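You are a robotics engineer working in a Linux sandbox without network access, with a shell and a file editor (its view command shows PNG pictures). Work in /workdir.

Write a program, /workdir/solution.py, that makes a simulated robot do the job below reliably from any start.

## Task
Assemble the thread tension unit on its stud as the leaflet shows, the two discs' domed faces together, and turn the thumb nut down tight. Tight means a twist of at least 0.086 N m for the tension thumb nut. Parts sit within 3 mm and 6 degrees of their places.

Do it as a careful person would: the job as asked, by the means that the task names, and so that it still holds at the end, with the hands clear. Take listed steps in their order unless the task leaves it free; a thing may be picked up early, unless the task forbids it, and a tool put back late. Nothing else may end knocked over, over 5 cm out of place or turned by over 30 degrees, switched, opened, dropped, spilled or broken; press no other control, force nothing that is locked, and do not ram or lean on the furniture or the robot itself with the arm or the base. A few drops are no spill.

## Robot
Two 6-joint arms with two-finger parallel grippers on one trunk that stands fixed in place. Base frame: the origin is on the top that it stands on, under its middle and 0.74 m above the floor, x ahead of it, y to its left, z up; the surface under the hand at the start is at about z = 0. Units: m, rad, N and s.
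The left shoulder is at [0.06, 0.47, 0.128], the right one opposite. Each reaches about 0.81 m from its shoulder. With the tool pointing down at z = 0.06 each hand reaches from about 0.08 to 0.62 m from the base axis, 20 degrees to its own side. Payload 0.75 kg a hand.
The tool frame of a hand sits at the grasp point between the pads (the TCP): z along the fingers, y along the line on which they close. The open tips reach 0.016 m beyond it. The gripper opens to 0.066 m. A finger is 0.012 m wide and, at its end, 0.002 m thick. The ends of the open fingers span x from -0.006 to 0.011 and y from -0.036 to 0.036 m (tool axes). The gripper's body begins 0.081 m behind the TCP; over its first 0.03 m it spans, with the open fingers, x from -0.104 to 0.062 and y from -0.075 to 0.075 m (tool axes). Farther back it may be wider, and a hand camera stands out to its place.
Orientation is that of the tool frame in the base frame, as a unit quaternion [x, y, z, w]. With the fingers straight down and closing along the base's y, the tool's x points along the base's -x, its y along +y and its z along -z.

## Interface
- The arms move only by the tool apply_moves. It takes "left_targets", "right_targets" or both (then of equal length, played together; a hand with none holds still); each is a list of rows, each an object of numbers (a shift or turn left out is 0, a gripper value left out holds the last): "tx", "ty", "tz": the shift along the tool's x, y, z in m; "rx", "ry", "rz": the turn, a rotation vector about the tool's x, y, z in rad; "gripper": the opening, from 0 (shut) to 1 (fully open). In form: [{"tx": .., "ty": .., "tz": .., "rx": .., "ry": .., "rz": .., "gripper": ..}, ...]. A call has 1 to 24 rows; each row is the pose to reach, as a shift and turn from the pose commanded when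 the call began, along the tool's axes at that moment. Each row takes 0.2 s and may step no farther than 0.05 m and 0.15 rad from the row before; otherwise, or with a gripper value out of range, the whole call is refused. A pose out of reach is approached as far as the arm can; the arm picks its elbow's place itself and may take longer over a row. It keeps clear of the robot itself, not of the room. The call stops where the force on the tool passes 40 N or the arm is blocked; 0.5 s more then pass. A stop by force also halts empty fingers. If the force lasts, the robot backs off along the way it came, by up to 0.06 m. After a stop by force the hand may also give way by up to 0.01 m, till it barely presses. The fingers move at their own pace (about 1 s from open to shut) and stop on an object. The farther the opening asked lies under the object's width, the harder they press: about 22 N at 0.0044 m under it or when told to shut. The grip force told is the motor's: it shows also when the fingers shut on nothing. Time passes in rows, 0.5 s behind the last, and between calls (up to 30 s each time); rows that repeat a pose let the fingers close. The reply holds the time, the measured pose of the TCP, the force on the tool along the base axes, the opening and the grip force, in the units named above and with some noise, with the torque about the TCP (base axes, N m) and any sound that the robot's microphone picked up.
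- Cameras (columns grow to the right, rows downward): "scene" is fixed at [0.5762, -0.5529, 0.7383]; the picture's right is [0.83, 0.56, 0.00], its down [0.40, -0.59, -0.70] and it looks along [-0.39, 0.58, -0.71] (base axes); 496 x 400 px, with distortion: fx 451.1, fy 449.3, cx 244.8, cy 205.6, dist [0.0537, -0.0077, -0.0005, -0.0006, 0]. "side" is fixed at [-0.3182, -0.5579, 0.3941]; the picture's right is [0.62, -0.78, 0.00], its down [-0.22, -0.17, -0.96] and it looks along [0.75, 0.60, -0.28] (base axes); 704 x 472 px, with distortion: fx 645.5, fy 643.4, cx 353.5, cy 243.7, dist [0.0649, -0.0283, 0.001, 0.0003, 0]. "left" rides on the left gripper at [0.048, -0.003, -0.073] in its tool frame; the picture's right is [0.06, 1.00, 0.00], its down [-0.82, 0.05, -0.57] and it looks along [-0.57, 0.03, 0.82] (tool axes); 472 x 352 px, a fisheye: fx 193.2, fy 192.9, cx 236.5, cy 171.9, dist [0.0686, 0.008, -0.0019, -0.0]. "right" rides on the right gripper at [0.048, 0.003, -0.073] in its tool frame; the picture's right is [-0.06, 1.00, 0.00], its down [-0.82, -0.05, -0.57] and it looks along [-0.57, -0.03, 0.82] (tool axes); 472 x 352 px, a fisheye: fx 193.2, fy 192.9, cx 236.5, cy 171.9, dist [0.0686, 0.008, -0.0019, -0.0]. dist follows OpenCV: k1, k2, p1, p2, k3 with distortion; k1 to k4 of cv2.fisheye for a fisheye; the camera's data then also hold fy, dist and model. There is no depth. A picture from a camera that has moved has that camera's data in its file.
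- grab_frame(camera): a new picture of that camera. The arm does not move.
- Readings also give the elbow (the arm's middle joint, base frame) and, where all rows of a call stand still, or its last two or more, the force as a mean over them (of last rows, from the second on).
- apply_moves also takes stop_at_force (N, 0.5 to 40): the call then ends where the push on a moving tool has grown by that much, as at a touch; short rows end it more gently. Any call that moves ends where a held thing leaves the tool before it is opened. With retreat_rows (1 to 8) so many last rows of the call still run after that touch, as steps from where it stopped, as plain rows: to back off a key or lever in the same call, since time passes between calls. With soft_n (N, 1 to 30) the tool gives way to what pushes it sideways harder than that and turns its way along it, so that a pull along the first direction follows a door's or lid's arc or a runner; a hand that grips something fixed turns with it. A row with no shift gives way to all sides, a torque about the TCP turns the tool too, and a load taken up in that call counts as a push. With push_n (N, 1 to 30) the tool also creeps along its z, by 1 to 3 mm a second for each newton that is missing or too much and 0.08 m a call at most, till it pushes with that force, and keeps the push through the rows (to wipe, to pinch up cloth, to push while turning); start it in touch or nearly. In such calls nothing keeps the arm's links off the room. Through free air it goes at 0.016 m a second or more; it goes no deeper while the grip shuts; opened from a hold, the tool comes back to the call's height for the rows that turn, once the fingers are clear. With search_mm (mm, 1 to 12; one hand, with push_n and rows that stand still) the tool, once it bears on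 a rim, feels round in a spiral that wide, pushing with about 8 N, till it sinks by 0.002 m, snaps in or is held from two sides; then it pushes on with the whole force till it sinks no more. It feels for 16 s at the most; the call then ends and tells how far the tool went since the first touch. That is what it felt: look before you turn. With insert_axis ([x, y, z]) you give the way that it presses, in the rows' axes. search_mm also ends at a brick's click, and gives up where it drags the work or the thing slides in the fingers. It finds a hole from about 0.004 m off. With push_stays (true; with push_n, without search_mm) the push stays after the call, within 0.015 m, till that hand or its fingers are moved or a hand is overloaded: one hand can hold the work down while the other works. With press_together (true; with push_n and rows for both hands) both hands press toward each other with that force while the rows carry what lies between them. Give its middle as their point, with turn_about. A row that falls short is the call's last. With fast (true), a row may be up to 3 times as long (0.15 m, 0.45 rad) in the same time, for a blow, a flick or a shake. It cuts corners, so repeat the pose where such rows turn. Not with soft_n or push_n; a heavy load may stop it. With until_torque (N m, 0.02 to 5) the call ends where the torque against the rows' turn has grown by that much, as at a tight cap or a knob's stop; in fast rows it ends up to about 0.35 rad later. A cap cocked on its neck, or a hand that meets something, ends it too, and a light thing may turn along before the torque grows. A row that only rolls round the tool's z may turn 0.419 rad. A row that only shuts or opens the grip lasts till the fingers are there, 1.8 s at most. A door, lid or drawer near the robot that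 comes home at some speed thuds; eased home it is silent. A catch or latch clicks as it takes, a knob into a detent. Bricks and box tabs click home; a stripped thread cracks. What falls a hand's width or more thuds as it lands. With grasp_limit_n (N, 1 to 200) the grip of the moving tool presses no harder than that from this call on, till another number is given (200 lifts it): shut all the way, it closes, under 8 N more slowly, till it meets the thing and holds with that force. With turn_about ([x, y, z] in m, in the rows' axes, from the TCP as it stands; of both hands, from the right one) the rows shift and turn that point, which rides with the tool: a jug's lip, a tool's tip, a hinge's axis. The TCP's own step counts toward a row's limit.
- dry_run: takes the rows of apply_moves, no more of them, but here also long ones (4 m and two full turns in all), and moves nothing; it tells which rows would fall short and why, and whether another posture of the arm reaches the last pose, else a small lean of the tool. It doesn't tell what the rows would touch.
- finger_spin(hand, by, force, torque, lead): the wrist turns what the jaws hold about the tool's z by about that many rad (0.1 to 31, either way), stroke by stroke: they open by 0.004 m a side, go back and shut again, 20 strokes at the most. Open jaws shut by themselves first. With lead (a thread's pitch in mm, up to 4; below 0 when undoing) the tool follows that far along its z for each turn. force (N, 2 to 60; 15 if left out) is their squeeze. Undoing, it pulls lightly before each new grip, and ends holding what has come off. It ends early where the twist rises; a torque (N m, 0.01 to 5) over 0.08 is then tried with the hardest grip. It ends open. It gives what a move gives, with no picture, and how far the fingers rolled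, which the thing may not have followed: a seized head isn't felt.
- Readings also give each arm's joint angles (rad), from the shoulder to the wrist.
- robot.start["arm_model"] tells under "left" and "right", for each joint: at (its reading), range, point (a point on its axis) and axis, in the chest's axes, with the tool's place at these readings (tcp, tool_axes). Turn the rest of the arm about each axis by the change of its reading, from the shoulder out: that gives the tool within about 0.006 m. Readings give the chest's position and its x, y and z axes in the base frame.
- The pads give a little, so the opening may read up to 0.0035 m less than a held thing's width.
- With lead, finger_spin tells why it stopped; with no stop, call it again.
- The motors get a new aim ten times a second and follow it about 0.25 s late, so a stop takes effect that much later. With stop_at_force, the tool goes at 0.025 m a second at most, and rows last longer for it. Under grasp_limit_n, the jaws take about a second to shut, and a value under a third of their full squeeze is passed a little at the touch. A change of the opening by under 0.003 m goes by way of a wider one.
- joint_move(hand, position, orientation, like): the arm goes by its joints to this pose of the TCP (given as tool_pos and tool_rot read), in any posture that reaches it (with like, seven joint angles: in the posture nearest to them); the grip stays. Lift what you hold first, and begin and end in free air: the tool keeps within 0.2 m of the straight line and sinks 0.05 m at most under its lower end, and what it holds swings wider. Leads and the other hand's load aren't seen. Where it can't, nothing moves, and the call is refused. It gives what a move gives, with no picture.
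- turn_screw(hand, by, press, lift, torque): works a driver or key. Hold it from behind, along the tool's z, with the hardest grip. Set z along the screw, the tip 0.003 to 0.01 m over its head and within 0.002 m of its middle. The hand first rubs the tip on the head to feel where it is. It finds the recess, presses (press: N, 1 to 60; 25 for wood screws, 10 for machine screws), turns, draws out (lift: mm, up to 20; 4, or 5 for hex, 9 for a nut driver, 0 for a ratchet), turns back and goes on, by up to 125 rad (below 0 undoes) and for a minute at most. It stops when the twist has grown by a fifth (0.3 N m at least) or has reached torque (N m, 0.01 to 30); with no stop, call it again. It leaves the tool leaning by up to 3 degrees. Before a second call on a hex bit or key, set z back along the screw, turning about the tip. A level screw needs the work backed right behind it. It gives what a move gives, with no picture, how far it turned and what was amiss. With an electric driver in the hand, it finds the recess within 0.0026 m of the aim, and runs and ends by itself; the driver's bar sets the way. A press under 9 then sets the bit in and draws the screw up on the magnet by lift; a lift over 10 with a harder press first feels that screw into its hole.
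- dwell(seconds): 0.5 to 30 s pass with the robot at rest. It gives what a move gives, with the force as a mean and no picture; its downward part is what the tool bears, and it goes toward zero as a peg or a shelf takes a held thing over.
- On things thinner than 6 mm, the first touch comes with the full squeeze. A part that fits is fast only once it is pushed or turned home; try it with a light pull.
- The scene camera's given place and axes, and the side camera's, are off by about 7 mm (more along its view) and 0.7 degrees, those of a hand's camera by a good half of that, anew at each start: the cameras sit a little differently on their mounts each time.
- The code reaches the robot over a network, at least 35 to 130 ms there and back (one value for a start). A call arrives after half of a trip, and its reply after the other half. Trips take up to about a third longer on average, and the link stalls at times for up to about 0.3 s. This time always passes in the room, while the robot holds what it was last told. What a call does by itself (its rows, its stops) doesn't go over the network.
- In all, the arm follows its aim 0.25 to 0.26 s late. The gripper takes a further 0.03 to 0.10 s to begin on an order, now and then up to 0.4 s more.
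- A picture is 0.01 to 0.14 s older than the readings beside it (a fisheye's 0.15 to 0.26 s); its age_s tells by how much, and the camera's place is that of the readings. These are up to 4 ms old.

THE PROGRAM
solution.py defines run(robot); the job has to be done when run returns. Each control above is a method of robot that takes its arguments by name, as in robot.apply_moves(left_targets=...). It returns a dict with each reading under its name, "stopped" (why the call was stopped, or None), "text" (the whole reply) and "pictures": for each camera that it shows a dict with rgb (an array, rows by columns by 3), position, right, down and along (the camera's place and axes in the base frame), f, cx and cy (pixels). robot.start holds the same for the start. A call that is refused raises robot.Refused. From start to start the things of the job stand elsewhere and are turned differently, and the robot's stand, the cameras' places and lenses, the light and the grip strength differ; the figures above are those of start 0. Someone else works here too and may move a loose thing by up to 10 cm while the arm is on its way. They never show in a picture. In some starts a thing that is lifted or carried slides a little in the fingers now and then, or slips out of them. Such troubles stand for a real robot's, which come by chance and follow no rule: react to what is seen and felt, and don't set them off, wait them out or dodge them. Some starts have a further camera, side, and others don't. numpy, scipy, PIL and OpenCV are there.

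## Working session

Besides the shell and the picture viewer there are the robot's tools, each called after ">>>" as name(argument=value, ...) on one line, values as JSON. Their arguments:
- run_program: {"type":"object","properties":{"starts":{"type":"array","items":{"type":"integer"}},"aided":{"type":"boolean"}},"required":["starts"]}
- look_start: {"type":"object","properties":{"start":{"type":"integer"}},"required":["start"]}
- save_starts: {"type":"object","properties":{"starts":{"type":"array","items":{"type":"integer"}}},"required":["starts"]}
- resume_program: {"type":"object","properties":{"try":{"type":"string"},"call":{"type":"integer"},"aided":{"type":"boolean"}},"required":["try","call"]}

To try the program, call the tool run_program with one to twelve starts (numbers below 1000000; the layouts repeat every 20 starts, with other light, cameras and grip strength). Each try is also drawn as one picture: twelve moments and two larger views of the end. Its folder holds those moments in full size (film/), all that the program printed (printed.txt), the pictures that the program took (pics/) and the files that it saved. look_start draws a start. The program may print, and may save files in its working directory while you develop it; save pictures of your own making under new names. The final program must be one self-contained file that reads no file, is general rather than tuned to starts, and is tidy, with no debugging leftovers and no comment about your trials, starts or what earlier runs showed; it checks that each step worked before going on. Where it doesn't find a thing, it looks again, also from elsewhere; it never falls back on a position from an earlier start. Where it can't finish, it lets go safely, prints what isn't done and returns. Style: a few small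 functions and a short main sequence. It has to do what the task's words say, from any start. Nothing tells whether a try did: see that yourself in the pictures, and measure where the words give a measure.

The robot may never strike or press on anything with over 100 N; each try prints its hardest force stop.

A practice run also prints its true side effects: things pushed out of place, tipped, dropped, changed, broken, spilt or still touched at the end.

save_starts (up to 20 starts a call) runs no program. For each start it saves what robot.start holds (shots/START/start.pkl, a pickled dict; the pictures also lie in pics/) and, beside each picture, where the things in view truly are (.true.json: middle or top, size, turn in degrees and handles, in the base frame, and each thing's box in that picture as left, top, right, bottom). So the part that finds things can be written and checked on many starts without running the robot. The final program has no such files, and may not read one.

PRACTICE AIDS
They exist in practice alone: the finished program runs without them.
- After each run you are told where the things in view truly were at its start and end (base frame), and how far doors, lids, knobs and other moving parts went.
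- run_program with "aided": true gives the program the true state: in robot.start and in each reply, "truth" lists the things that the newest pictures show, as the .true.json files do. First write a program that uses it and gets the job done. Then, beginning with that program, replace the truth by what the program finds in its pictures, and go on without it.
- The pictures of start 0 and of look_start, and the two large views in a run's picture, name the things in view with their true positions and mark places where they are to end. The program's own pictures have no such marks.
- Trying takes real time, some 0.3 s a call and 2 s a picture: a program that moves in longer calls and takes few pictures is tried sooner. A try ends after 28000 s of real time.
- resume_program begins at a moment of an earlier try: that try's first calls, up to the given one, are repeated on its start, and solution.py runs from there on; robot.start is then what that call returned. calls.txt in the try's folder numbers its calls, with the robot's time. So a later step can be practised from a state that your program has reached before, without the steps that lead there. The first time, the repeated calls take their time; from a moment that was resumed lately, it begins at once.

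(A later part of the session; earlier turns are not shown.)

```bash
cd /workdir; cat src/a_geom.py src/b_arm.py
```

```text
import collections
import functools
import itertools

import cv2
import numpy as np
from scipy.spatial import ConvexHull
from scipy.spatial.distance import cdist
from scipy.spatial.transform import Rotation

X, Y, Z = np.eye(3)


# ---------------------------------------------------------------- poses (4 x 4, in mm)

def pose(place=(0, 0, 0), turn=None):
    T = np.eye(4)
    T[:3, 3] = place
    if turn is not None:
        T[:3, :3] = turn
    return T


def rot(vector):
    return cv2.Rodrigues(np.array(vector, float))[0]


def rotvec(R):
    sine = np.array([R[2, 1] - R[1, 2], R[0, 2] - R[2, 0], R[1, 0] - R[0, 1]])
    return unit(sine) * np.arctan2(norm(sine), np.trace(R[:3, :3]) - 1)


def spin(axis, degrees):
    return pose(turn=rot(axis * np.radians(degrees)))


def inv(T):
    return pose(-T[:3, :3].T @ T[:3, 3], T[:3, :3].T)


def apply(T, points):
    return np.asarray(points, float) @ T[:3, :3].T + T[:3, 3]


def unit(v):
    return v / (norm(v)[..., None] + 1e-30)


def norm(v):
    return np.sqrt(np.einsum("...i,...i", v, v))


def angle(a, b):
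    return np.degrees(np.arccos(np.clip(unit(a) @ unit(b), -1, 1)))


def nudged(T, d):
    """T shifted by d[:3] and turned by d[3:], both in its own axes."""
    return T @ pose(d[:3], rot(d[3:]))


def offset(A, B):
    """The d for which nudged(A, d) is B."""
    D = inv(A) @ B
    return np.r_[D[:3, 3], rotvec(D)]


def aimed(T, axis):
    """T turned the shortest way so that its z lies along axis."""
    cross = np.cross(T[:3, 2], axis)
    way = unit(cross) if norm(cross) > 1e-6 else T[:3, 0]
    return pose(T[:3, 3], rot(way * np.radians(angle(T[:3, 2], axis))) @ T[:3, :3])


def raised(T, by):
    return pose(Z * by) @ T


def tilt(T):
    return angle(T[:3, 2], Z)


# ---------------------------------------------------------------- the arms

OPEN = 66.0                                                     # mm between the open pads
FRICTION = np.array([2.5, 16.0, 6.5, 2.6, 3.0, 3.0]) * 1e-3    # rad by which each joint trails
LOWEST = np.array([-2.9, -1.5, 0.3, -2.9, 0.3, -2.9])           # the joints' ranges, with a margin
HIGHEST = np.array([2.9, 1.35, 2.8, 2.9, 2.12, 2.9])


class Trouble(Exception):
    """A step did not work out."""


class Arm:
    """Kinematics of one arm, and moves that make up for the sag and friction of its joints."""

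    def __init__(self, robot, name):
        self.robot, self.name = robot, name
        model, chest = robot.start["arm_model"][name], np.array(robot.start["chest position"])
        points = 1000 * (np.array([model["point"][i] for i in (1, 3, 5)] + [model["tcp"]]) + chest)
        self.shoulder, self.links = points[0], norm(np.diff(points, axis=0))
        self.side = np.sign(self.shoulder[1])
        self.error = np.zeros(18)       # of the joints' zeros, of the camera's mount, and the joints' play
        self.drift = np.zeros(6)        # -1..1: the way each joint moved last
        self.aim = None                 # the pose last commanded, while it is known
        self.note(robot.start)
        self.mount = inv(self.forward(self.reading)) @ camera_pose(robot.start["pictures"][name])

    def note(self, reply):
        turn = Rotation.from_quat(reply[self.name + "_tool_rot"]).as_matrix()
        self.reading = self.inverse(pose(1000 * np.array(reply[self.name + "_tool_pos"]), turn))
        self.width = 1000 * reply[self.name + "_width"]
        self.force = np.array(reply[self.name + "_ft_force"])
        self.twist = turn[:, 2] @ reply[self.name + "_wrist_torque"]
        return reply

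    @property
    def joints(self):
        return self.reading + self.error[:6] + self.error[12:]

    @property
    def pose(self):
        return self.forward(self.joints)

    @property
    def camera(self):
        return self.camera_at(self.reading)

    def camera_at(self, reading):
        return self.forward(reading + self.error[:6] + self.error[12:]) @ nudged(self.mount, self.error[6:12])

    def frames(self, q):
        T, frames = pose(self.shoulder), []
        for axis, turn, length in zip((Z, Y, Y, Z, Y, Z), q, (0, *self.links[:2], 0, 0, self.links[2])):
            T = T @ pose(turn=rot(axis * turn)) @ pose(Z * length)
            frames.append(T)
        return frames

    def forward(self, q):
        return self.frames(q)[-1]

    def inverse(self, T):
        upper, fore, hand = self.links
        wrist = T[:3, 3] - hand * T[:3, 2] - self.shoulder
        elbow = np.arccos(np.clip((wrist @ wrist - upper ** 2 - fore ** 2) / (2 * upper * fore), -1, 1))
        swing = np.arctan2(wrist[1], wrist[0])
        lift = np.arctan2(norm(wrist[:2]), wrist[2]) - np.arctan2(fore * np.sin(elbow), upper + fore * np.cos(elbow))
        R = (rot(Z * swing) @ rot(Y * (lift + elbow))).T @ T[:3, :3]
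        return np.array([swing, lift, elbow, np.arctan2(R[1, 2], R[0, 2]),
                         np.arccos(np.clip(R[2, 2], -1, 1)), np.arctan2(R[2, 1], -R[2, 0])])

    def ease(self, T):
        """How far all joints are from the ends of their ranges at T."""
        q = self.inverse(T)
        return min(np.min(q - LOWEST), np.min(HIGHEST - q))

    def reaches(self, T, margin=0.0):
        return self.ease(T) > margin

    def facing(self, place, turn=0.0, lean=0.0):
        """The tool at place, fingers down, camera toward the shoulder; turned, and leant (+: camera higher)."""
        heading = np.degrees(np.arctan2(place[1] - self.shoulder[1], place[0] - self.shoulder[0]))
        return pose(place) @ spin(Z, heading + turn) @ spin(Y, 180 + lean)

    def command(self, q):
        """The pose to ask for so that the joints truly come to q."""
        reach = norm((self.frames(q)[2][:3, 3] - self.shoulder)[:2])
        sag = np.array([0, -4.5e-5 * reach, -7.3e-3, 0, 0, 0])
        return self.forward(q - self.joints + self.reading + sag + FRICTION * self.drift)

    def play(self, path, grip=None):
        """Run through the joint angles of path, one row each."""
        if self.aim is None:
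            self.take_aim()
        aims, last, self.drift = [self.aim], self.joints, np.zeros(6)
        for q in path:
            self.drift, last = np.clip(self.drift + (q - last) / 0.0007, -1, 1), q
            step = offset(aims[-1], self.command(q))
            count = int(max(norm(step[:3]) / 48, norm(step[3:]) / 0.145)) + 1
            aims += [nudged(aims[-1], step * (i + 1) / count) for i in range(count)]
        for first in range(1, len(aims), 24):
            self.send([offset(self.aim, T) for T in aims[first:first + 24]], grip)

    def send(self, steps, grip=None, **options):
        """One call of apply_moves, with rows of mm and rad from the present aim."""
        rows = [dict(zip(("tx", "ty", "tz", "rx", "ry", "rz"), map(float, np.r_[d[:3] / 1000, d[3:]]))) for d in steps]
        if grip is not None:
            rows = [dict(row, gripper=float(np.clip(grip / OPEN, 0, 1))) for row in rows]
        reply = self.note(self.robot.apply_moves(**{self.name + "_targets": rows}, **options))
        self.aim = None if self.aim is None or reply["stopped"] else nudged(self.aim, steps[-1])
        if reply["stopped"] and not options:
            raise Trouble(f"the {self.name} arm was stopped: {reply['stopped']}")
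        return reply

    def take_aim(self):
        """Rows count from the last command; make that a known pose again."""
        self.drift[:] = 0
        aim = self.command(self.joints)
        self.note(self.robot.joint_move(hand=self.name, position=(aim[:3, 3] / 1000).tolist(),
                                        orientation=Rotation.from_matrix(aim[:3, :3]).as_quat().tolist()))
        self.aim = aim

    def line(self, goal, step, start=None):
        """Joint angles along the straight way to goal; the wrist rolls the way that its range allows."""
        start = self.pose if start is None else start
        first, last = self.inverse(start), self.inverse(goal)
        turn = np.abs(last - first)
        count = int(max(norm(goal[:3, 3] - start[:3, 3]) / step,
                        (turn[[0, 3, 5]].sum() + np.radians(angle(start[:3, 2], goal[:3, 2]))) / 0.12)) + 1
        path = []
        for share in np.arange(1, count + 1) / count:
            q = first + (last - first) * share
            T = pose(start[:3, 3] + (goal[:3, 3] - start[:3, 3]) * share, self.forward(q)[:3, :3])
            path.append(self.inverse(T))
        return path

    def go(self, *goals, step=35.0, grip=None):
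        """Move through the poses on straight lines, step mm a row."""
        path, start = [], self.pose
        for goal in goals:
            if not self.reaches(goal, -0.08):
                raise Trouble(f"the {self.name} arm does not reach there")
            path += self.line(goal, step, start)
            path, start = path + path[-1:], goal
        self.play(path, grip)

    def arrive(self, goal, tolerance=0.8, step=10.0):
        """The joints stick and slip, so a short move may have to be repeated."""
        for _ in range(5):
            self.go(goal, step=step)
            if norm(self.pose[:3, 3] - goal[:3, 3]) < tolerance:
                break

    def leant(self, T, pivot, most=60):
        """T leant outward about pivot as far as the reach demands, if most degrees will do."""
        axis = -self.facing(pivot)[:3, 1]
        tries = (pose(pivot) @ spin(axis, lean) @ pose(-pivot) @ T for lean in range(0, most + 1, 2))
        return next(filter(self.reaches, tries), T)

    def aloft(self, T, height):
        """T lifted to height at least."""
        lifted = raised(T, max(height - T[2, 3], 0))
        lifted = self.leant(lifted, lifted[:3, 3])
        return lifted if self.reaches(lifted) else T

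    def travel(self, goal, height, grip=None):
        """Up, across at height, and down to goal."""
        self.go(self.aloft(self.pose, height), self.aloft(goal, height), goal, grip=grip)

    def steer(self, held, goal):
        """Joint angles at which held (a pose in the tool's axes) is at goal, by the shoulder's lift and the wrist."""
        def miss(q):
            return offset(goal, self.forward(q) @ held)[[0, 1, 2, 5]]
        q, free = self.joints, np.eye(6)[[1, 3, 4, 5]]
        slopes = np.array([miss(q + 1e-4 * d) - miss(q) for d in free]).T / 1e-4
        return q - np.linalg.solve(slopes, miss(q)) @ free

    def wiggle(self, radius, press):
        """Circle once with the wrist about the present aim, which sinks by press (both in mm)."""
        q = self.inverse(self.aim) + np.eye(6)[1] * press / norm(self.aim[:3, 3] - self.shoulder)
        turns = 2 * radius + np.arange(10) * np.pi / 4
        swings = np.c_[np.zeros((10, 3)), np.cos(turns), np.sin(turns), 3 * np.cos(2 * turns)] * radius / self.links[2]
        self.send([offset(self.aim, self.forward(q + swing)) for swing in (*swings, 0)])

    def grip(self, width, **options):
        self.send([np.zeros(6)] * 2, width, **options)


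def camera_pose(data):
    axes = np.array([data["right"], data["down"], data["along"]]).T
    return pose(1000 * np.array(data["position"]), Rotation.from_matrix(axes).as_matrix())
```

```bash
cd /workdir; cat src/c_shape.py src/d_kinds.py
```

```text
# ---------------------------------------------------------------- shapes

class Solid:
    """The convex hull of some corners, with points along its edges and its rims (radius, z, x; a bore's comes first)."""

    def __init__(self, corners, spacing=2.0, rims=()):
        self.corners, self.rims = np.array(corners, float), rims
        hull, rows = ConvexHull(self.corners), []
        self.planes = np.unique(hull.equations.round(5), axis=0)
        for face, k in np.ndindex(len(hull.simplices), 3):
            one, two = hull.equations[[face, hull.neighbors[face, k]]]
            if face < hull.neighbors[face, k] and one[:3] @ two[:3] < 0.9999:
                a, b = self.corners[np.delete(hull.simplices[face], k)]
                count = int(norm(b - a) / spacing) + 1
                rows += [np.r_[a + (b - a) * (i + 0.5) / count, unit(b - a), one, two] for i in range(count)]
        for radius, z, x in rims:
            rows += [np.r_[radius * way + [x, 0, z], np.cross(Z, way), 0, 0, 0, 1, 0, 0, 0, -1] for way in unit(ring(1, 0, count=int(14 + 1.5 * radius)))]
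        self.points, self.tangents, self.one, self.two = np.split(np.array(rows), [3, 6, 10], axis=1)

    def outline(self, eye):
        """Which of the points lie on a contour or a sharp edge, seen from eye."""
        one, two = self.one @ np.r_[eye, 1] > 0, self.two @ np.r_[eye, 1] > 0
        return (one != two) | (one & ((self.one[:, :3] * self.two[:, :3]).sum(1) < 0.7))

    def gap(self, points):
        """About how far outside the points lie."""
        return (points @ self.planes[:, :3].T + self.planes[:, 3]).max(-1)

    def hides(self, eye, points, margin):
        """Whether the solid, grown by margin, stands between eye and each point."""
        near, far = (p @ self.planes[:, :3].T + self.planes[:, 3] - margin for p in (points, eye))
        cross = near / (near - far + 1e-12)
        enter = np.where(near > 0, np.where(far < 0, cross, 2), 0).max(1)
        leave = np.where(far > 0, np.where(near < 0, cross, -1), 1).min(1)
        hidden = enter < leave
        for radius, _, x in self.rims[:1]:
            ends = points + np.array([enter, leave])[..., None] * (eye - points)
            hidden &= norm(ends[..., :2] - [x, 0]).max(0) > radius - margin
        return hidden


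def ring(radius, z, x=0.0, count=32):
    turns = (np.arange(count) + 0.5) * 2 * np.pi / count
    return np.c_[np.cos(turns), np.sin(turns), 0 * turns] * radius / np.cos(np.pi / count) + [x, 0, z]


def turned(*profile, x=0.0, rims=()):
    """A round solid through (radius, z) pairs."""
    count = 32 if max(profile)[0] > 8 else 16
    corners = np.vstack([ring(radius, z, x, count) for radius, z in profile])
    return Solid(corners, max(2.0, max(profile)[0] / 4), [(radius, z, x) for radius, z in rims])


def box(xs, ys, zs, spacing=2.0, rims=()):
    return Solid([(x, y, z) for x in xs for y in ys for z in zs], spacing, rims)


class Shape:
    """Solids that form one thing."""

    def __init__(self, *solids):
        self.solids = solids
        self.corners = np.vstack([solid.corners for solid in solids])
        self.points = np.vstack([solid.points for solid in solids])
        self.bare = [sum(other.gap(solid.points) < 0.05 for other in solids) == 1 for solid in solids]

    def hides(self, eye, points, margin=-0.04):
        return np.any([solid.hides(eye, points, margin) for solid in self.solids], axis=0)

    def edges(self, eye):
        """Points and directions of the edges that show from eye."""
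        shown = [bare & solid.outline(eye) for solid, bare in zip(self.solids, self.bare)]
        points = np.vstack([solid.points[keep] for solid, keep in zip(self.solids, shown)])
        tangents = np.vstack([solid.tangents[keep] for solid, keep in zip(self.solids, shown)])
        seen = ~self.hides(eye, points)
        return points[seen], tangents[seen]

    def gap(self, other, T):
        """About how far it is to the other shape at T."""
        theirs, mine = apply(T, other.points), apply(inv(T), self.points)
        return min([solid.gap(theirs).min() for solid in self.solids] + [solid.gap(mine).min() for solid in other.solids])


class Kind:
    """One kind of thing: z is its axis, x points to its eye, tab or pin."""

    def __init__(self, name, *solids, seat=0.0, tint=(0, 0, 0), grips=()):
        self.name, self.shape = name, Shape(*solids)
        self.seat = seat        # its height in the assembly, over the foot of the block
        self.tint = tint        # its colour as seen from above
        self.grips = grips      # x, z and width of the places to hold it by; the first is the one to fit it with
        self.height = np.ceil(self.shape.corners[:, 2].max())
        self.radius = self.shape.corners[:, 1].max()
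        self.length = self.shape.corners[:, 0].max()
        self.keyed = self.length > 1.2 * self.radius
        self.middle = np.array([(self.length + self.shape.corners[:, 0].min()) / 2, 0, self.height / 2])


def disc(height):
    """A tension disc; height maps a distance from its flat side to z."""
    return turned(*[(radius, height(z)) for radius, z in ((15, 0.1), (15, 0.8), (11, 2.8), (5, 3.8))],
                  rims=[(radius, height(z)) for radius, z in ((3.7, 3.8), (3.4, 0.1), (5.0, 0.1), (13.3, 0.1))])


PIN, PIN_TOP, STUD_TOP = 22.0, 59.0, 104.0
BLOCK = Kind("block", box((-48.7, 48.7), (-38.8, 38.8), (0.8, 27), 5),
             Solid([p for z in (27, 31) for p in (*ring(21, z), *ring(9, z, PIN))], 5),
             turned((3, 31), (3, STUD_TOP - 1), (2.1, STUD_TOP)), turned((1.9, 31), (1.9, PIN_TOP - 0.9), (1.1, PIN_TOP), x=PIN))
BARREL = Kind("spring barrel", turned((12.9, 0.4), (12.9, 9.5), rims=[(3.5, 0.4)]),
              turned((5, 9.5), (5, 17.6), rims=[(3.5, 17.6)]), seat=31, tint=(-1.0, 0.06, -0.18), grips=[(0, 5.5, 25)])
CHECK_SPRING = Kind("check spring", turned((6.8, 1.0), (6.8, 6.7), rims=[(5.5, 6.7), (5.5, 1.0)]),
                    turned((4.1, 6.8), (4.1, 7.2), x=22.2, rims=[(3, 7.2)]),
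                    box((6.9, 18.2), (-0.7, 0.7), (6.8, 7.2)), seat=41, tint=(0.05, 0.06, -0.23), grips=[(0, 5.5, 15)])
GUARD = Kind("thread guard", turned((14.9, 0), (14.9, 1.7), rims=[(3.9, 1.7), (3.9, 0)]),
             box((10, 29), (-5.9, 5.9), (0, 1.7), rims=[(2.8, 1.7, PIN), (2.8, 0, PIN)]),
             box((28.5, 29.9), (-5.9, 5.9), (0, 12.5)), seat=49.5, tint=(-0.05, 0.2, -0.62), grips=[(28.7, 6, 12), (0, 1, 30)])
LOWER_DISC = Kind("lower disc", disc(lambda z: z), seat=51, tint=(-0.17, 0.07, -0.17), grips=[(0, 0.8, 30)])
UPPER_DISC = Kind("upper disc", disc(lambda z: 4 - z), seat=55, tint=(-0.17, 0.07, -0.17), grips=[(0, 3, 30)])
RELEASE_WASHER = Kind("release washer", turned((10.8, 0.6), (10.8, 3.7), rims=[(3.5, 3.7), (3.5, 0.6)]),
                      seat=59, tint=(-0.25, 0.34, -0.48), grips=[(0, 2, 21)])
BEEHIVE = Kind("beehive spring", turned((9.1, 0.4), (9.6, 1.1), (5.7, 12.7), (4.8, 13.3), rims=[(4.55, 13.3)]),
               seat=63, tint=(-0.5, -0.07, 0.07), grips=[(0, 1.5, 20)])
STOP_WASHER = Kind("stop washer", turned((9, 0.7), (9, 3.3), rims=[(3.45, 3.3), (3.45, 0.7)]), seat=77, tint=(-1.0, 0.05, -0.22), grips=[(0, 2, 18)])
DIAL = Kind("numbered dial", turned((17.45, 0.5), (14.7, 11.8), rims=[(3.5, 11.8), (3.5, 0.5)]), seat=81, tint=(0.15, 0.02, -0.12), grips=[(0, 2, 34)])
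NUT = Kind("thumb nut", turned((11.35, 1.5), (11.35, 12.75), rims=[(3.1, 12.75), (3.1, 1.5)]), seat=93, tint=(-0.3, 0.22, -0.78), grips=[(0, 7, 24)])
PARTS = [BARREL, CHECK_SPRING, GUARD, LOWER_DISC, UPPER_DISC, RELEASE_WASHER, BEEHIVE, STOP_WASHER, DIAL, NUT]


PAD = np.array([3.4, 0, 16.0])      # the middle of the fingertips, in the tool's axes


def jaws(sections, width, spacing):
    """A solid on either side, through rectangles (x from, x to, y from, y to, z)."""
    return [Solid([(x, side * (width / 2 + y), s[4]) for s in sections for x in s[:2] for y in s[2:4]], spacing)
            for side in (1, -1)]


@functools.lru_cache(None)
def fingers(width):
    """The two wedges of the fingers, in the tool's axes."""
    sections = ((-1.5, 8.3, 0, 1.3, 16), (-17.1, 19.8, 3.9, 13.4, -30))
    return Shape(*jaws(sections, width, 3))


@functools.lru_cache(None)
def palm(width):
    """What lies behind the fingers."""
    sections = ((-17, 20, 3, 14, -28), (-26, 27, 4, 50, -55), (-70, 27, 4, 50, -82))
    return Shape(*jaws(sections, width, 8), box((-104, -15), (-75, 75), (-111, -66), 25))


@functools.lru_cache(None)
def hand(width):
    """All of a hand that may run into something."""
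    return Shape(*fingers(width).solids, *palm(width).solids[:2], box((-104, 62), (-75, 75), (-150, -81), 12),
                 box((32, 72), (-24, 24), (-90, -60), 8))
```

```bash
cd /workdir; cat src/e_picture.py src/f_map.py src/g_search.py
```

```text
# ---------------------------------------------------------------- pictures

# The pose found, the information that the edges hold about it, the share of them found, and a score for comparing fits.
Fit = collections.namedtuple("Fit", "pose information share score")
FELT_TINT = np.array([0, -0.28, -0.27])
DRAWS = np.r_[np.zeros((1, 6)), 1.2 * np.random.default_rng(1).standard_normal((120, 6))]


def felt_like(tints):
    return (tints[..., 1] < -0.18) & (tints[..., 2] < -0.12)


class Picture:
    """A picture of a hand's camera. Points and poses are in the camera's axes."""

    def __init__(self, data):
        self.rgb = data["rgb"].astype(np.float32)
        self.focal, self.centre = np.array([data["f"], data["fy"]]), np.array([data["cx"], data["cy"]])
        self.lens = np.r_[data["dist"][::-1], 1]
        smooth = cv2.GaussianBlur(self.rgb, (0, 0), 0.8)
        level = np.sqrt(cv2.GaussianBlur(self.rgb.mean(2), (0, 0), 2) + 10)[..., None]
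        dx, dy = (cv2.Sobel(smooth, -1, *order) / (8 * level) for order in ((1, 0), (0, 1)))
        xx, xy, yy = (dx * dx).sum(2), (dx * dy).sum(2), (dy * dy).sum(2)
        slope, strength = 0.5 * np.arctan2(2 * xy, xx - yy), np.sqrt(xx + yy)
        strength = strength / (strength + 1.0) * np.clip(2 * strength / (cv2.dilate(strength, None) + 1e-6) - 1, 0, 1)
        self.balance = np.zeros(3)
        tints = self.tints(self.rgb)
        felt = felt_like(tints)
        self.balance = np.median(tints[felt], axis=0) - FELT_TINT if felt.sum() > 2000 else np.array([4.8, 0, 0])
        self.contrast = np.array([strength * np.cos(slope - k * np.pi / 8) ** 8 for k in range(8)], np.float32)

    def project(self, points):
        off_axis = norm(points[..., :2]) + 1e-9
        theta = np.arctan2(off_axis, points[..., 2])
        bent = theta * np.polyval(self.lens, np.minimum(theta, 1.5) ** 2)
        return self.centre + self.focal * points[..., :2] * (bent / off_axis)[..., None]

    def ray(self, pixels):
        flat, angles = (pixels - self.centre) / self.focal, np.linspace(0, 1.5, 300)
        theta = np.interp(norm(flat), angles * np.polyval(self.lens, angles ** 2), angles)[..., None]
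        return np.concatenate([unit(flat) * np.sin(theta), np.cos(theta)], -1)

    def shows(self, pixels):
        inside = (pixels > 3).all(-1) & (pixels < np.array(self.rgb.shape[1::-1]) - 4).all(-1)
        return inside & (norm(pixels - self.centre) < 222)

    def colours(self, pixels):
        grid = pixels.astype(np.float32).reshape(len(pixels), -1, 2)
        found = cv2.remap(self.rgb, grid, None, cv2.INTER_CUBIC, borderMode=cv2.BORDER_REPLICATE)
        return found.reshape(pixels.shape[:-1] + (3,))

    def tints(self, colours):
        """Brightness, redness and blueness, on a log scale that is set by the felt."""
        return np.log(np.maximum(colours, 0) + 5) @ np.array([[0, 1, 0], [1, -1, -1], [0, 0, 1]]) - self.balance

    def covered(self, screens):
        """1 where the screens (shape, pose) are in the picture."""
        mask = np.zeros(self.rgb.shape[:2], np.uint8)
        for shape, T in screens:
            for solid in shape.solids:
                cv2.fillConvexPoly(mask, cv2.convexHull(self.project(apply(T, solid.points)).astype(np.int32)), 1)
        return cv2.dilate(mask, np.ones((9, 9))).astype(np.float32)

    def trace(self, T, points, tangents):
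        """Pixels and normals of the edges of a thing at T."""
        pixels = self.project(apply(T, points))
        along = unit(self.project(apply(T, points + 0.1 * tangents)) - pixels)
        return pixels, np.c_[along[:, 1], -along[:, 0]]

    def edges(self, shape, T, screens=()):
        """The edges of shape at T that are in the picture and not behind one of the screens (shape, pose)."""
        points, tangents = shape.edges(inv(T)[:3, 3])
        seen = self.shows(self.project(apply(T, points)))
        for screen, place in screens:
            seen &= ~screen.hides(inv(place)[:3, 3], apply(inv(place) @ T, points), 0.7)
        return points[seen], tangents[seen]

    def slide(self, pixels, normals, reach):
        """For each shift by up to reach pixels, how well the edges match the picture's."""
        kinds = np.round(np.arctan2(normals[:, 1], normals[:, 0]) * 8 / np.pi).astype(int) % 8
        span, (height, width) = np.arange(-reach, reach + 1), self.rgb.shape[:2]
        columns, rows = np.round(pixels).astype(int).T[:, :, None] + span
        return self.contrast[kinds[:, None, None], rows.clip(0, height - 1)[:, :, None],
                             columns.clip(0, width - 1)[:, None, :]].mean(0)

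    def seek(self, pixels, normals, reach):
        """How far along each normal the picture has an edge, and how clear that is (0..1)."""
        steps = np.arange(-reach - 1, reach + 1.01, 0.5)
        lines = pixels[:, None] + steps[:, None] * normals[:, None]
        values = sum(self.colours(lines + side * normals[:, None, ::-1] * [1, -1]) for side in (-0.7, 0, 0.7)) / 3
        slope = norm(values[:, 2:] - values[:, :-2]) / np.sqrt(values.mean((1, 2)) + 10)[:, None]
        before, at, after, steps = slope[:, :-2], slope[:, 1:-1], slope[:, 2:], steps[2:-2]
        merit = ((at >= before) & (at > after)) * np.minimum(at, 1 + 0.2 * at) * np.exp(-(steps / reach) ** 2)
        best = np.arange(len(merit)), merit.argmax(1)
        fine = 0.25 * np.clip((before - after) / (before - 2 * at + after - 1e-9), -1, 1)
        return (steps + fine)[best], np.clip((merit[best] > 0) * (at[best] - 0.25) / 0.8, 0, 1)

    def hunt(self, T, doubt, points, tangents, moves):
        """Pixels where the edges match best, among the poses that doubt allows around T."""
        shift = moves.mean(0)
        spread = shift @ doubt @ shift.T + np.eye(2)
        warp = ((moves - shift) @ doubt * (moves - shift)).sum((1, 2)).mean()
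        reach, centre = int(min(3 * np.sqrt(spread.diagonal().max()), 45)), self.project(apply(T, points)).mean(0)
        shifts = np.stack(np.meshgrid(*[np.arange(-reach, reach + 1)] * 2), -1)
        likely, found = np.exp(-(shifts @ np.linalg.inv(spread) * shifts).sum(-1) / 40), []
        for draw in DRAWS[:int(min(1 + 12 * warp, len(DRAWS)))]:
            pixels, normals = self.trace(nudged(T, np.linalg.cholesky(doubt) @ draw), points, tangents)
            pixels += centre - pixels.mean(0)
            some = slice(None, None, 1 + len(points) // 90)
            merit = self.slide(pixels[some], normals[some], reach) * likely
            found.append((merit.max(), pixels + shifts.reshape(-1, 2)[merit.argmax()]))
        return max(found, key=lambda pair: pair[0])[1]

    def fit(self, shape, guess, doubt, screens=()):
        """Lay shape on the picture's edges, from the pose guess with the covariance doubt."""
        T, stiffness, hunted = guess, np.linalg.inv(doubt), None
        for reach in (0, 0, 3, 2, 1.5, 1.5):
            if hunted is None or reach == 2:
                points, tangents = self.edges(shape, T, screens)
                if len(points) < 12:
                    return Fit(guess, np.zeros((6, 6)), 0.0, 0.0)
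            pixels, normals = self.trace(T, points, tangents)
            moves = np.stack([self.project(apply(nudged(T, d), points)) - pixels for d in 1e-4 * np.eye(6)], -1) / 1e-4
            if hunted is None:
                hunted = self.hunt(T, doubt, points, tangents, moves)
            misses, clear = self.seek(pixels, normals, reach) if reach else (((hunted - pixels) * normals).sum(1), 1)
            slopes, step, scale = (moves * normals[..., None]).sum(1), np.zeros(6), 0.25 * reach or 1.0
            for width in scale * np.array([4 if reach else 99, 2, 1.4, 1, 1]):
                weights = clear / (1 + ((misses - slopes @ step) / width) ** 2) ** 2 / (4 * scale ** 2)
                information = slopes.T * weights @ slopes
                pull = slopes.T * weights @ misses - stiffness @ offset(guess, T)
                step = np.linalg.solve(information + stiffness, pull)
            T = nudged(T, step)
        lengths, found = self.lengths(T, pixels), clear * np.exp(-((misses - slopes @ step) / 0.7) ** 4)
        return Fit(T, information, found @ lengths / lengths.sum(), (found - 0.4) @ lengths)

    def lengths(self, T, pixels):
        """How many mm of edge each of the pixels stands for."""
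        crowd = np.exp(-np.minimum(cdist(pixels, pixels, "sqeuclidean") / 6.25, 20)).sum(1)
        return 4.4 / crowd * norm(T[:3, 3]) / self.focal[0]


# ---------------------------------------------------------------- what is known

ARM_DOUBT = np.r_[np.radians([1.5] * 6), 2.5, 2.5, 4.5, np.radians([0.3] * 3)]
PLAY = np.radians([0.04, 0.04, 0.05, 0.12, 0.12, 0.12])     # of the joints: errors that change with the posture


def sigmas(across, up, tip, turn):
    return np.r_[across, across, up, np.radians([tip, tip, turn])]


class Thing:
    """A thing of some kind, whose pose counts from its holder: an arm, the block or the base."""

    def __init__(self, kind):
        self.kind, self.rest, self.holder, self.error = kind, None, None, np.zeros(6)

    @property
    def pose(self):
        T = nudged(self.rest, self.error)
        return self.holder.pose @ T if self.holder else T

    @property
    def known(self):
        return self.rest is not None

    @property
    def middle(self):
        return apply(self.pose, self.kind.middle)

    def forget(self):
        self.rest = self.holder = None


class Map:
    """A Kalman filter over the errors of both arms and the poses of all things."""

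    def __init__(self, arms, things):
        self.arms, self.things, self.slots, size = arms, things, {}, 0
        for member in arms + things:
            self.slots[member] = np.arange(size, size + len(member.error))
            size += len(member.error)
        self.cov = np.zeros((size, size))
        self.posture = {arm: arm.reading for arm in arms}
        for arm in arms:
            self.cov[self.slots[arm], self.slots[arm]] = np.r_[ARM_DOUBT, PLAY] ** 2

    def put(self, thing, T, doubt, holder=None):
        """Forget what was known of the thing; it is at T in the base frame now."""
        slots = self.slots[thing]
        thing.rest, thing.holder, thing.error = inv(holder.pose) @ T if holder else T, holder, np.zeros(6)
        self.cov[slots], self.cov[:, slots] = 0, 0
        self.cov[slots, slots] = doubt ** 2

    def loosen(self, thing, doubt):
        self.cov[self.slots[thing], self.slots[thing]] += doubt ** 2

    def follow(self, arm):
        """The farther the arm has moved, the less is known of the play in its joints."""
        kept, slots = np.exp(-0.15 - norm(arm.reading - self.posture[arm]) / 0.3), self.slots[arm][12:]
        self.posture[arm] = arm.reading
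        arm.error[12:] *= kept
        self.cov[slots] *= kept
        self.cov[:, slots] *= kept
        self.cov[slots, slots] += (1 - kept ** 2) * PLAY ** 2

    def slopes(self, function, *members):
        """How the pose that function gives changes with the errors of the members."""
        T, slopes = function(), np.zeros((6, len(self.cov)))
        for member in set(members) - {None}:
            for i, slot in enumerate(self.slots[member]):
                member.error[i] += 1e-5
                slopes[:, slot] = offset(T, function()) / 1e-5
                member.error[i] -= 1e-5
        return slopes

    def correct(self, slopes, pull, weight):
        gain = self.cov @ slopes.T
        for member, slots in self.slots.items():
            member.error += gain[slots] @ pull
        self.cov -= gain @ weight @ gain.T
        self.cov = (self.cov + self.cov.T) / 2

    def impose(self, thing, T, doubt):
        """Take as a measurement that the thing is at T."""
        slopes = self.slopes(lambda: thing.pose, thing, thing.holder)
        weight = np.linalg.inv(slopes @ self.cov @ slopes.T + np.diag(doubt ** 2))
        self.correct(slopes, weight @ offset(thing.pose, T), weight)

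    def screens(self, arm, but=None):
        """What may hide a thing from the arm's camera: shapes with their poses in its axes."""
        view = inv(arm.camera)
        hands = [(part(round(other.width)), view @ other.pose) for other in self.arms for part in (fingers, palm)
                 if other is arm or norm(other.pose[:3, 3] - arm.pose[:3, 3]) < 150]
        return hands + [(thing.kind.shape, view @ thing.pose) for thing in self.things
                        if thing is not but and thing.known and (thing.holder or thing.kind is BLOCK)]

    def match(self, picture, shape, view, members, screens):
        """Fit shape, expected at view(), to the picture, and learn from it if it fits."""
        guess, slopes = view(), self.slopes(view, *members)
        depth = np.r_[inv(guess)[:3, 3], 0, 0, 0]
        flaw = 0.15 / np.abs(shape.corners[:, :2]).max()        # of the shape, as a share of its size
        doubt = slopes @ self.cov @ slopes.T + np.diag([0.01] * 3 + [flaw ** 2] * 3) + np.outer(depth, depth) * flaw ** 2
        fit = picture.fit(shape, guess, doubt, screens)
        pull = np.linalg.solve(doubt, offset(guess, fit.pose))
        if fit.share < 0.42 or pull @ offset(guess, fit.pose) > 30:
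            return None
        self.correct(slopes, pull, np.linalg.solve(np.eye(6) + fit.information @ doubt, fit.information))
        return fit

    def see(self, arm, picture, thing):
        return self.match(picture, thing.kind.shape, lambda: inv(arm.camera) @ thing.pose,
                          (arm, thing, thing.holder), self.screens(arm, thing))

    def see_fingers(self, arm, picture):
        return self.match(picture, fingers(round(arm.width, 1)), lambda: inv(arm.camera) @ arm.pose,
                          (arm,), [(palm(round(arm.width)), inv(arm.camera) @ arm.pose)])


# ---------------------------------------------------------------- searching

FELT, PEG = 12.0, 9.0       # heights of the board and of a peg's shoulder on it
LEVELS = (0.0, FELT, FELT + PEG)
CELL = 2.0
GRID = np.stack(np.meshgrid(np.arange(40, 510, CELL), np.arange(-410, 410, CELL), [0], indexing="ij"), -1)[:, :, 0]
AXES = [rot(Z * 2.4 * i) @ rot(X * np.arccos(1 - (i + 0.5) / 50)) @ Z for i in range(100)]      # evenly spread directions
Spot = collections.namedtuple("Spot", "place tint")


def opened(image, size):
    """The image without what is narrower than size cells."""
    return cv2.morphologyEx(image.astype(np.float32), cv2.MORPH_OPEN, cv2.getStructuringElement(cv2.MORPH_ELLIPSE, (size, size)))


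class TopView:
    """Pictures laid together on a level plane, each counting most where it looks straight down."""

    def __init__(self, pictures, height, ignored=()):
        self.points, layers = GRID + Z * height, []
        for picture in pictures:
            camera = picture.arm.camera_at(picture.reading)
            pixels = picture.project(apply(inv(camera), self.points)).astype(np.float32)
            covered = picture.covered(picture.screens + [(thing.kind.shape, inv(camera) @ thing.pose) for thing in ignored])
            shown = picture.shows(pixels) * (1 - cv2.remap(covered, pixels, None, cv2.INTER_LINEAR))
            tints = picture.tints(picture.colours(pixels))
            around = (cv2.medianBlur(np.clip(128 + 100 * tints, 0, 255).astype(np.uint8), 33) - 128.0) / 100
            odd = np.clip(norm((tints - around) / [0.8, 0.22, 0.22]), 0, 1) * ~felt_like(tints)
            layers.append(np.dstack([tints, odd, odd * 0 + 1]) * (shown * unit(camera[:3, 3] - self.points)[..., 2] ** 10)[..., None])
        total = sum(layers)
        self.seen = total[..., 4] > 0.01
        self.tints, self.odd = total[..., :3] / (total[..., 4:] + 1e-9), self.seen * total[..., 3] / (total[..., 4] + 1e-9)

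    def board(self):
        """The felt board, as a solid."""
        felt = opened(self.seen & felt_like(self.tints), 9) > 0
        if not felt.any():
            raise Trouble("the board is not in sight")
        middle, size, turn = cv2.minAreaRect(self.points[felt][:, :2].astype(np.float32))
        return Solid([(x, y, z) for x, y in cv2.boxPoints((middle, np.add(size, 10), turn)) for z in (-FELT, FELT)], 500)

    def slabs(self):
        """The middles of the grey patches that are large enough for the block, the likeliest first."""
        grey = self.seen & (np.abs(self.tints[..., 1]) < 0.14) & (self.tints[..., 2] > -0.17)
        count, labels = cv2.connectedComponents(opened(cv2.medianBlur(grey.astype(np.uint8), 5), 19).astype(np.uint8))
        patches = [self.points[labels == label] for label in range(1, count)]
        patches.sort(key=lambda patch: abs(np.log(len(patch) * CELL ** 2 / 8500)) + norm(patch.mean(0) - GRID.mean((0, 1))) / 200)
        return [patch.mean(0) for patch in patches]

    def spots(self):
        """The small things that stand out from their surroundings."""
        odd = cv2.GaussianBlur(opened(self.odd, 5), (0, 0), 3)
        peaks = (odd > 0.33) & (odd == cv2.dilate(odd, np.ones((13, 13))))
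        peaks[:8] = peaks[-6:] = peaks[:, :8] = peaks[:, -8:] = False
        tints = cv2.GaussianBlur(self.tints, (0, 0), 1.5)
        return [Spot(place, tint) for place, tint in zip(self.points[peaks], tints[peaks])]


def strangeness(kind, spot):
    return norm((spot.tint - kind.tint) / [0.3, 0.09, 0.11])


def resting(shape, T, levels):
    """T raised or lowered until the shape stands on the nearest of the levels."""
    bottom = apply(T, shape.corners)[:, 2].min() - shape.corners[:, 2].min()
    return raised(T, min(np.subtract(levels, bottom), key=abs))


def settled(shape, T, levels):
    """As resting, and laid flat if it is nearly so."""
    return resting(shape, aimed(T, Z * np.sign(T[2, 2])) if abs(T[2, 2]) > 0.995 else T, levels)


def ranked(fits):
    return sorted(fits, key=lambda fit: fit.score)


def likeliest(pictures, shape, guesses, reach, few):
    """The few of the guessed poses whose edges match the pictures most, when shifted by up to reach mm."""
    def merit(picture, T):
        points, tangents = picture.edges(shape, T)
        if len(points) < 12:
            return 0
        pixels, normals = picture.trace(T, points, tangents)
        some, pixel_reach = slice(None, None, 1 + len(points) // 120), int(reach * picture.focal[0] / norm(T[:3, 3])) + 1
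        return (picture.slide(pixels[some], normals[some], pixel_reach).max() - 0.08) * picture.lengths(T, pixels).sum()
    return sorted(guesses, key=lambda T: sum(merit(picture, inv(picture.camera) @ T) for picture in pictures))[-few:]


def fit_all(pictures, shape, T, doubt):
    """Fit shape to one picture after the other, twice round. The pose is in the base frame."""
    cov, fits = np.diag(doubt ** 2), []
    for picture in pictures * 2:
        cov = cov + np.diag(sigmas(1, 1, 0.3, 0.3) ** 2)
        fits.append(picture.fit(shape, inv(picture.camera) @ T, cov, picture.screens))
        if fits[-1].share > 0.4:
            T, cov = picture.camera @ fits[-1].pose, np.linalg.inv(np.linalg.inv(cov) + fits[-1].information)
    fits = fits[len(pictures):]
    return Fit(T, None, np.mean([fit.share for fit in fits]), np.mean([fit.score for fit in fits]))


def explain(pictures, kind, place, levels, flat):
    """How a part of this kind, lying flat or aslant near place, fits the pictures best; upright has the benefit."""
    def merit(fit):
        afloat = abs(resting(kind.shape, fit.pose, levels)[2, 3] - fit.pose[2, 3])
        return fit.score * (1 + 0.1 * (abs(fit.pose[2, 2]) > 0.997) + 0.04 * fit.pose[2, 2]) - max(afloat - 2.5, 0)

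    body, tip = Shape(*kind.shape.solids[:1]) if kind.keyed else kind.shape, 1 if flat else 9
    guesses = [resting(body, aimed(pose(place), axis) @ pose(-Z * body.corners[:, 2].mean()), [level])
               for axis, level in (itertools.product((Z, -Z), levels) if flat else itertools.product(AXES, [np.mean(levels[:2])]))]
    fits = [fit_all(pictures, body, T, sigmas(5, 1.5 if flat else 5, tip, 1)) for T in likeliest(pictures, body, guesses, 10, 6)]
    if kind.keyed:
        turns = [fit.pose @ spin(Z, turn) for fit in sorted(fits, key=merit)[-4:] for turn in range(0, 360, 9)]
        fits = [fit_all(pictures, kind.shape, T, sigmas(1.5, 1.5, tip / 2, 4)) for T in likeliest(pictures, kind.shape, turns, 1.5, 4)]
    return max(fits, key=merit)._replace(score=max(map(merit, fits)))
```

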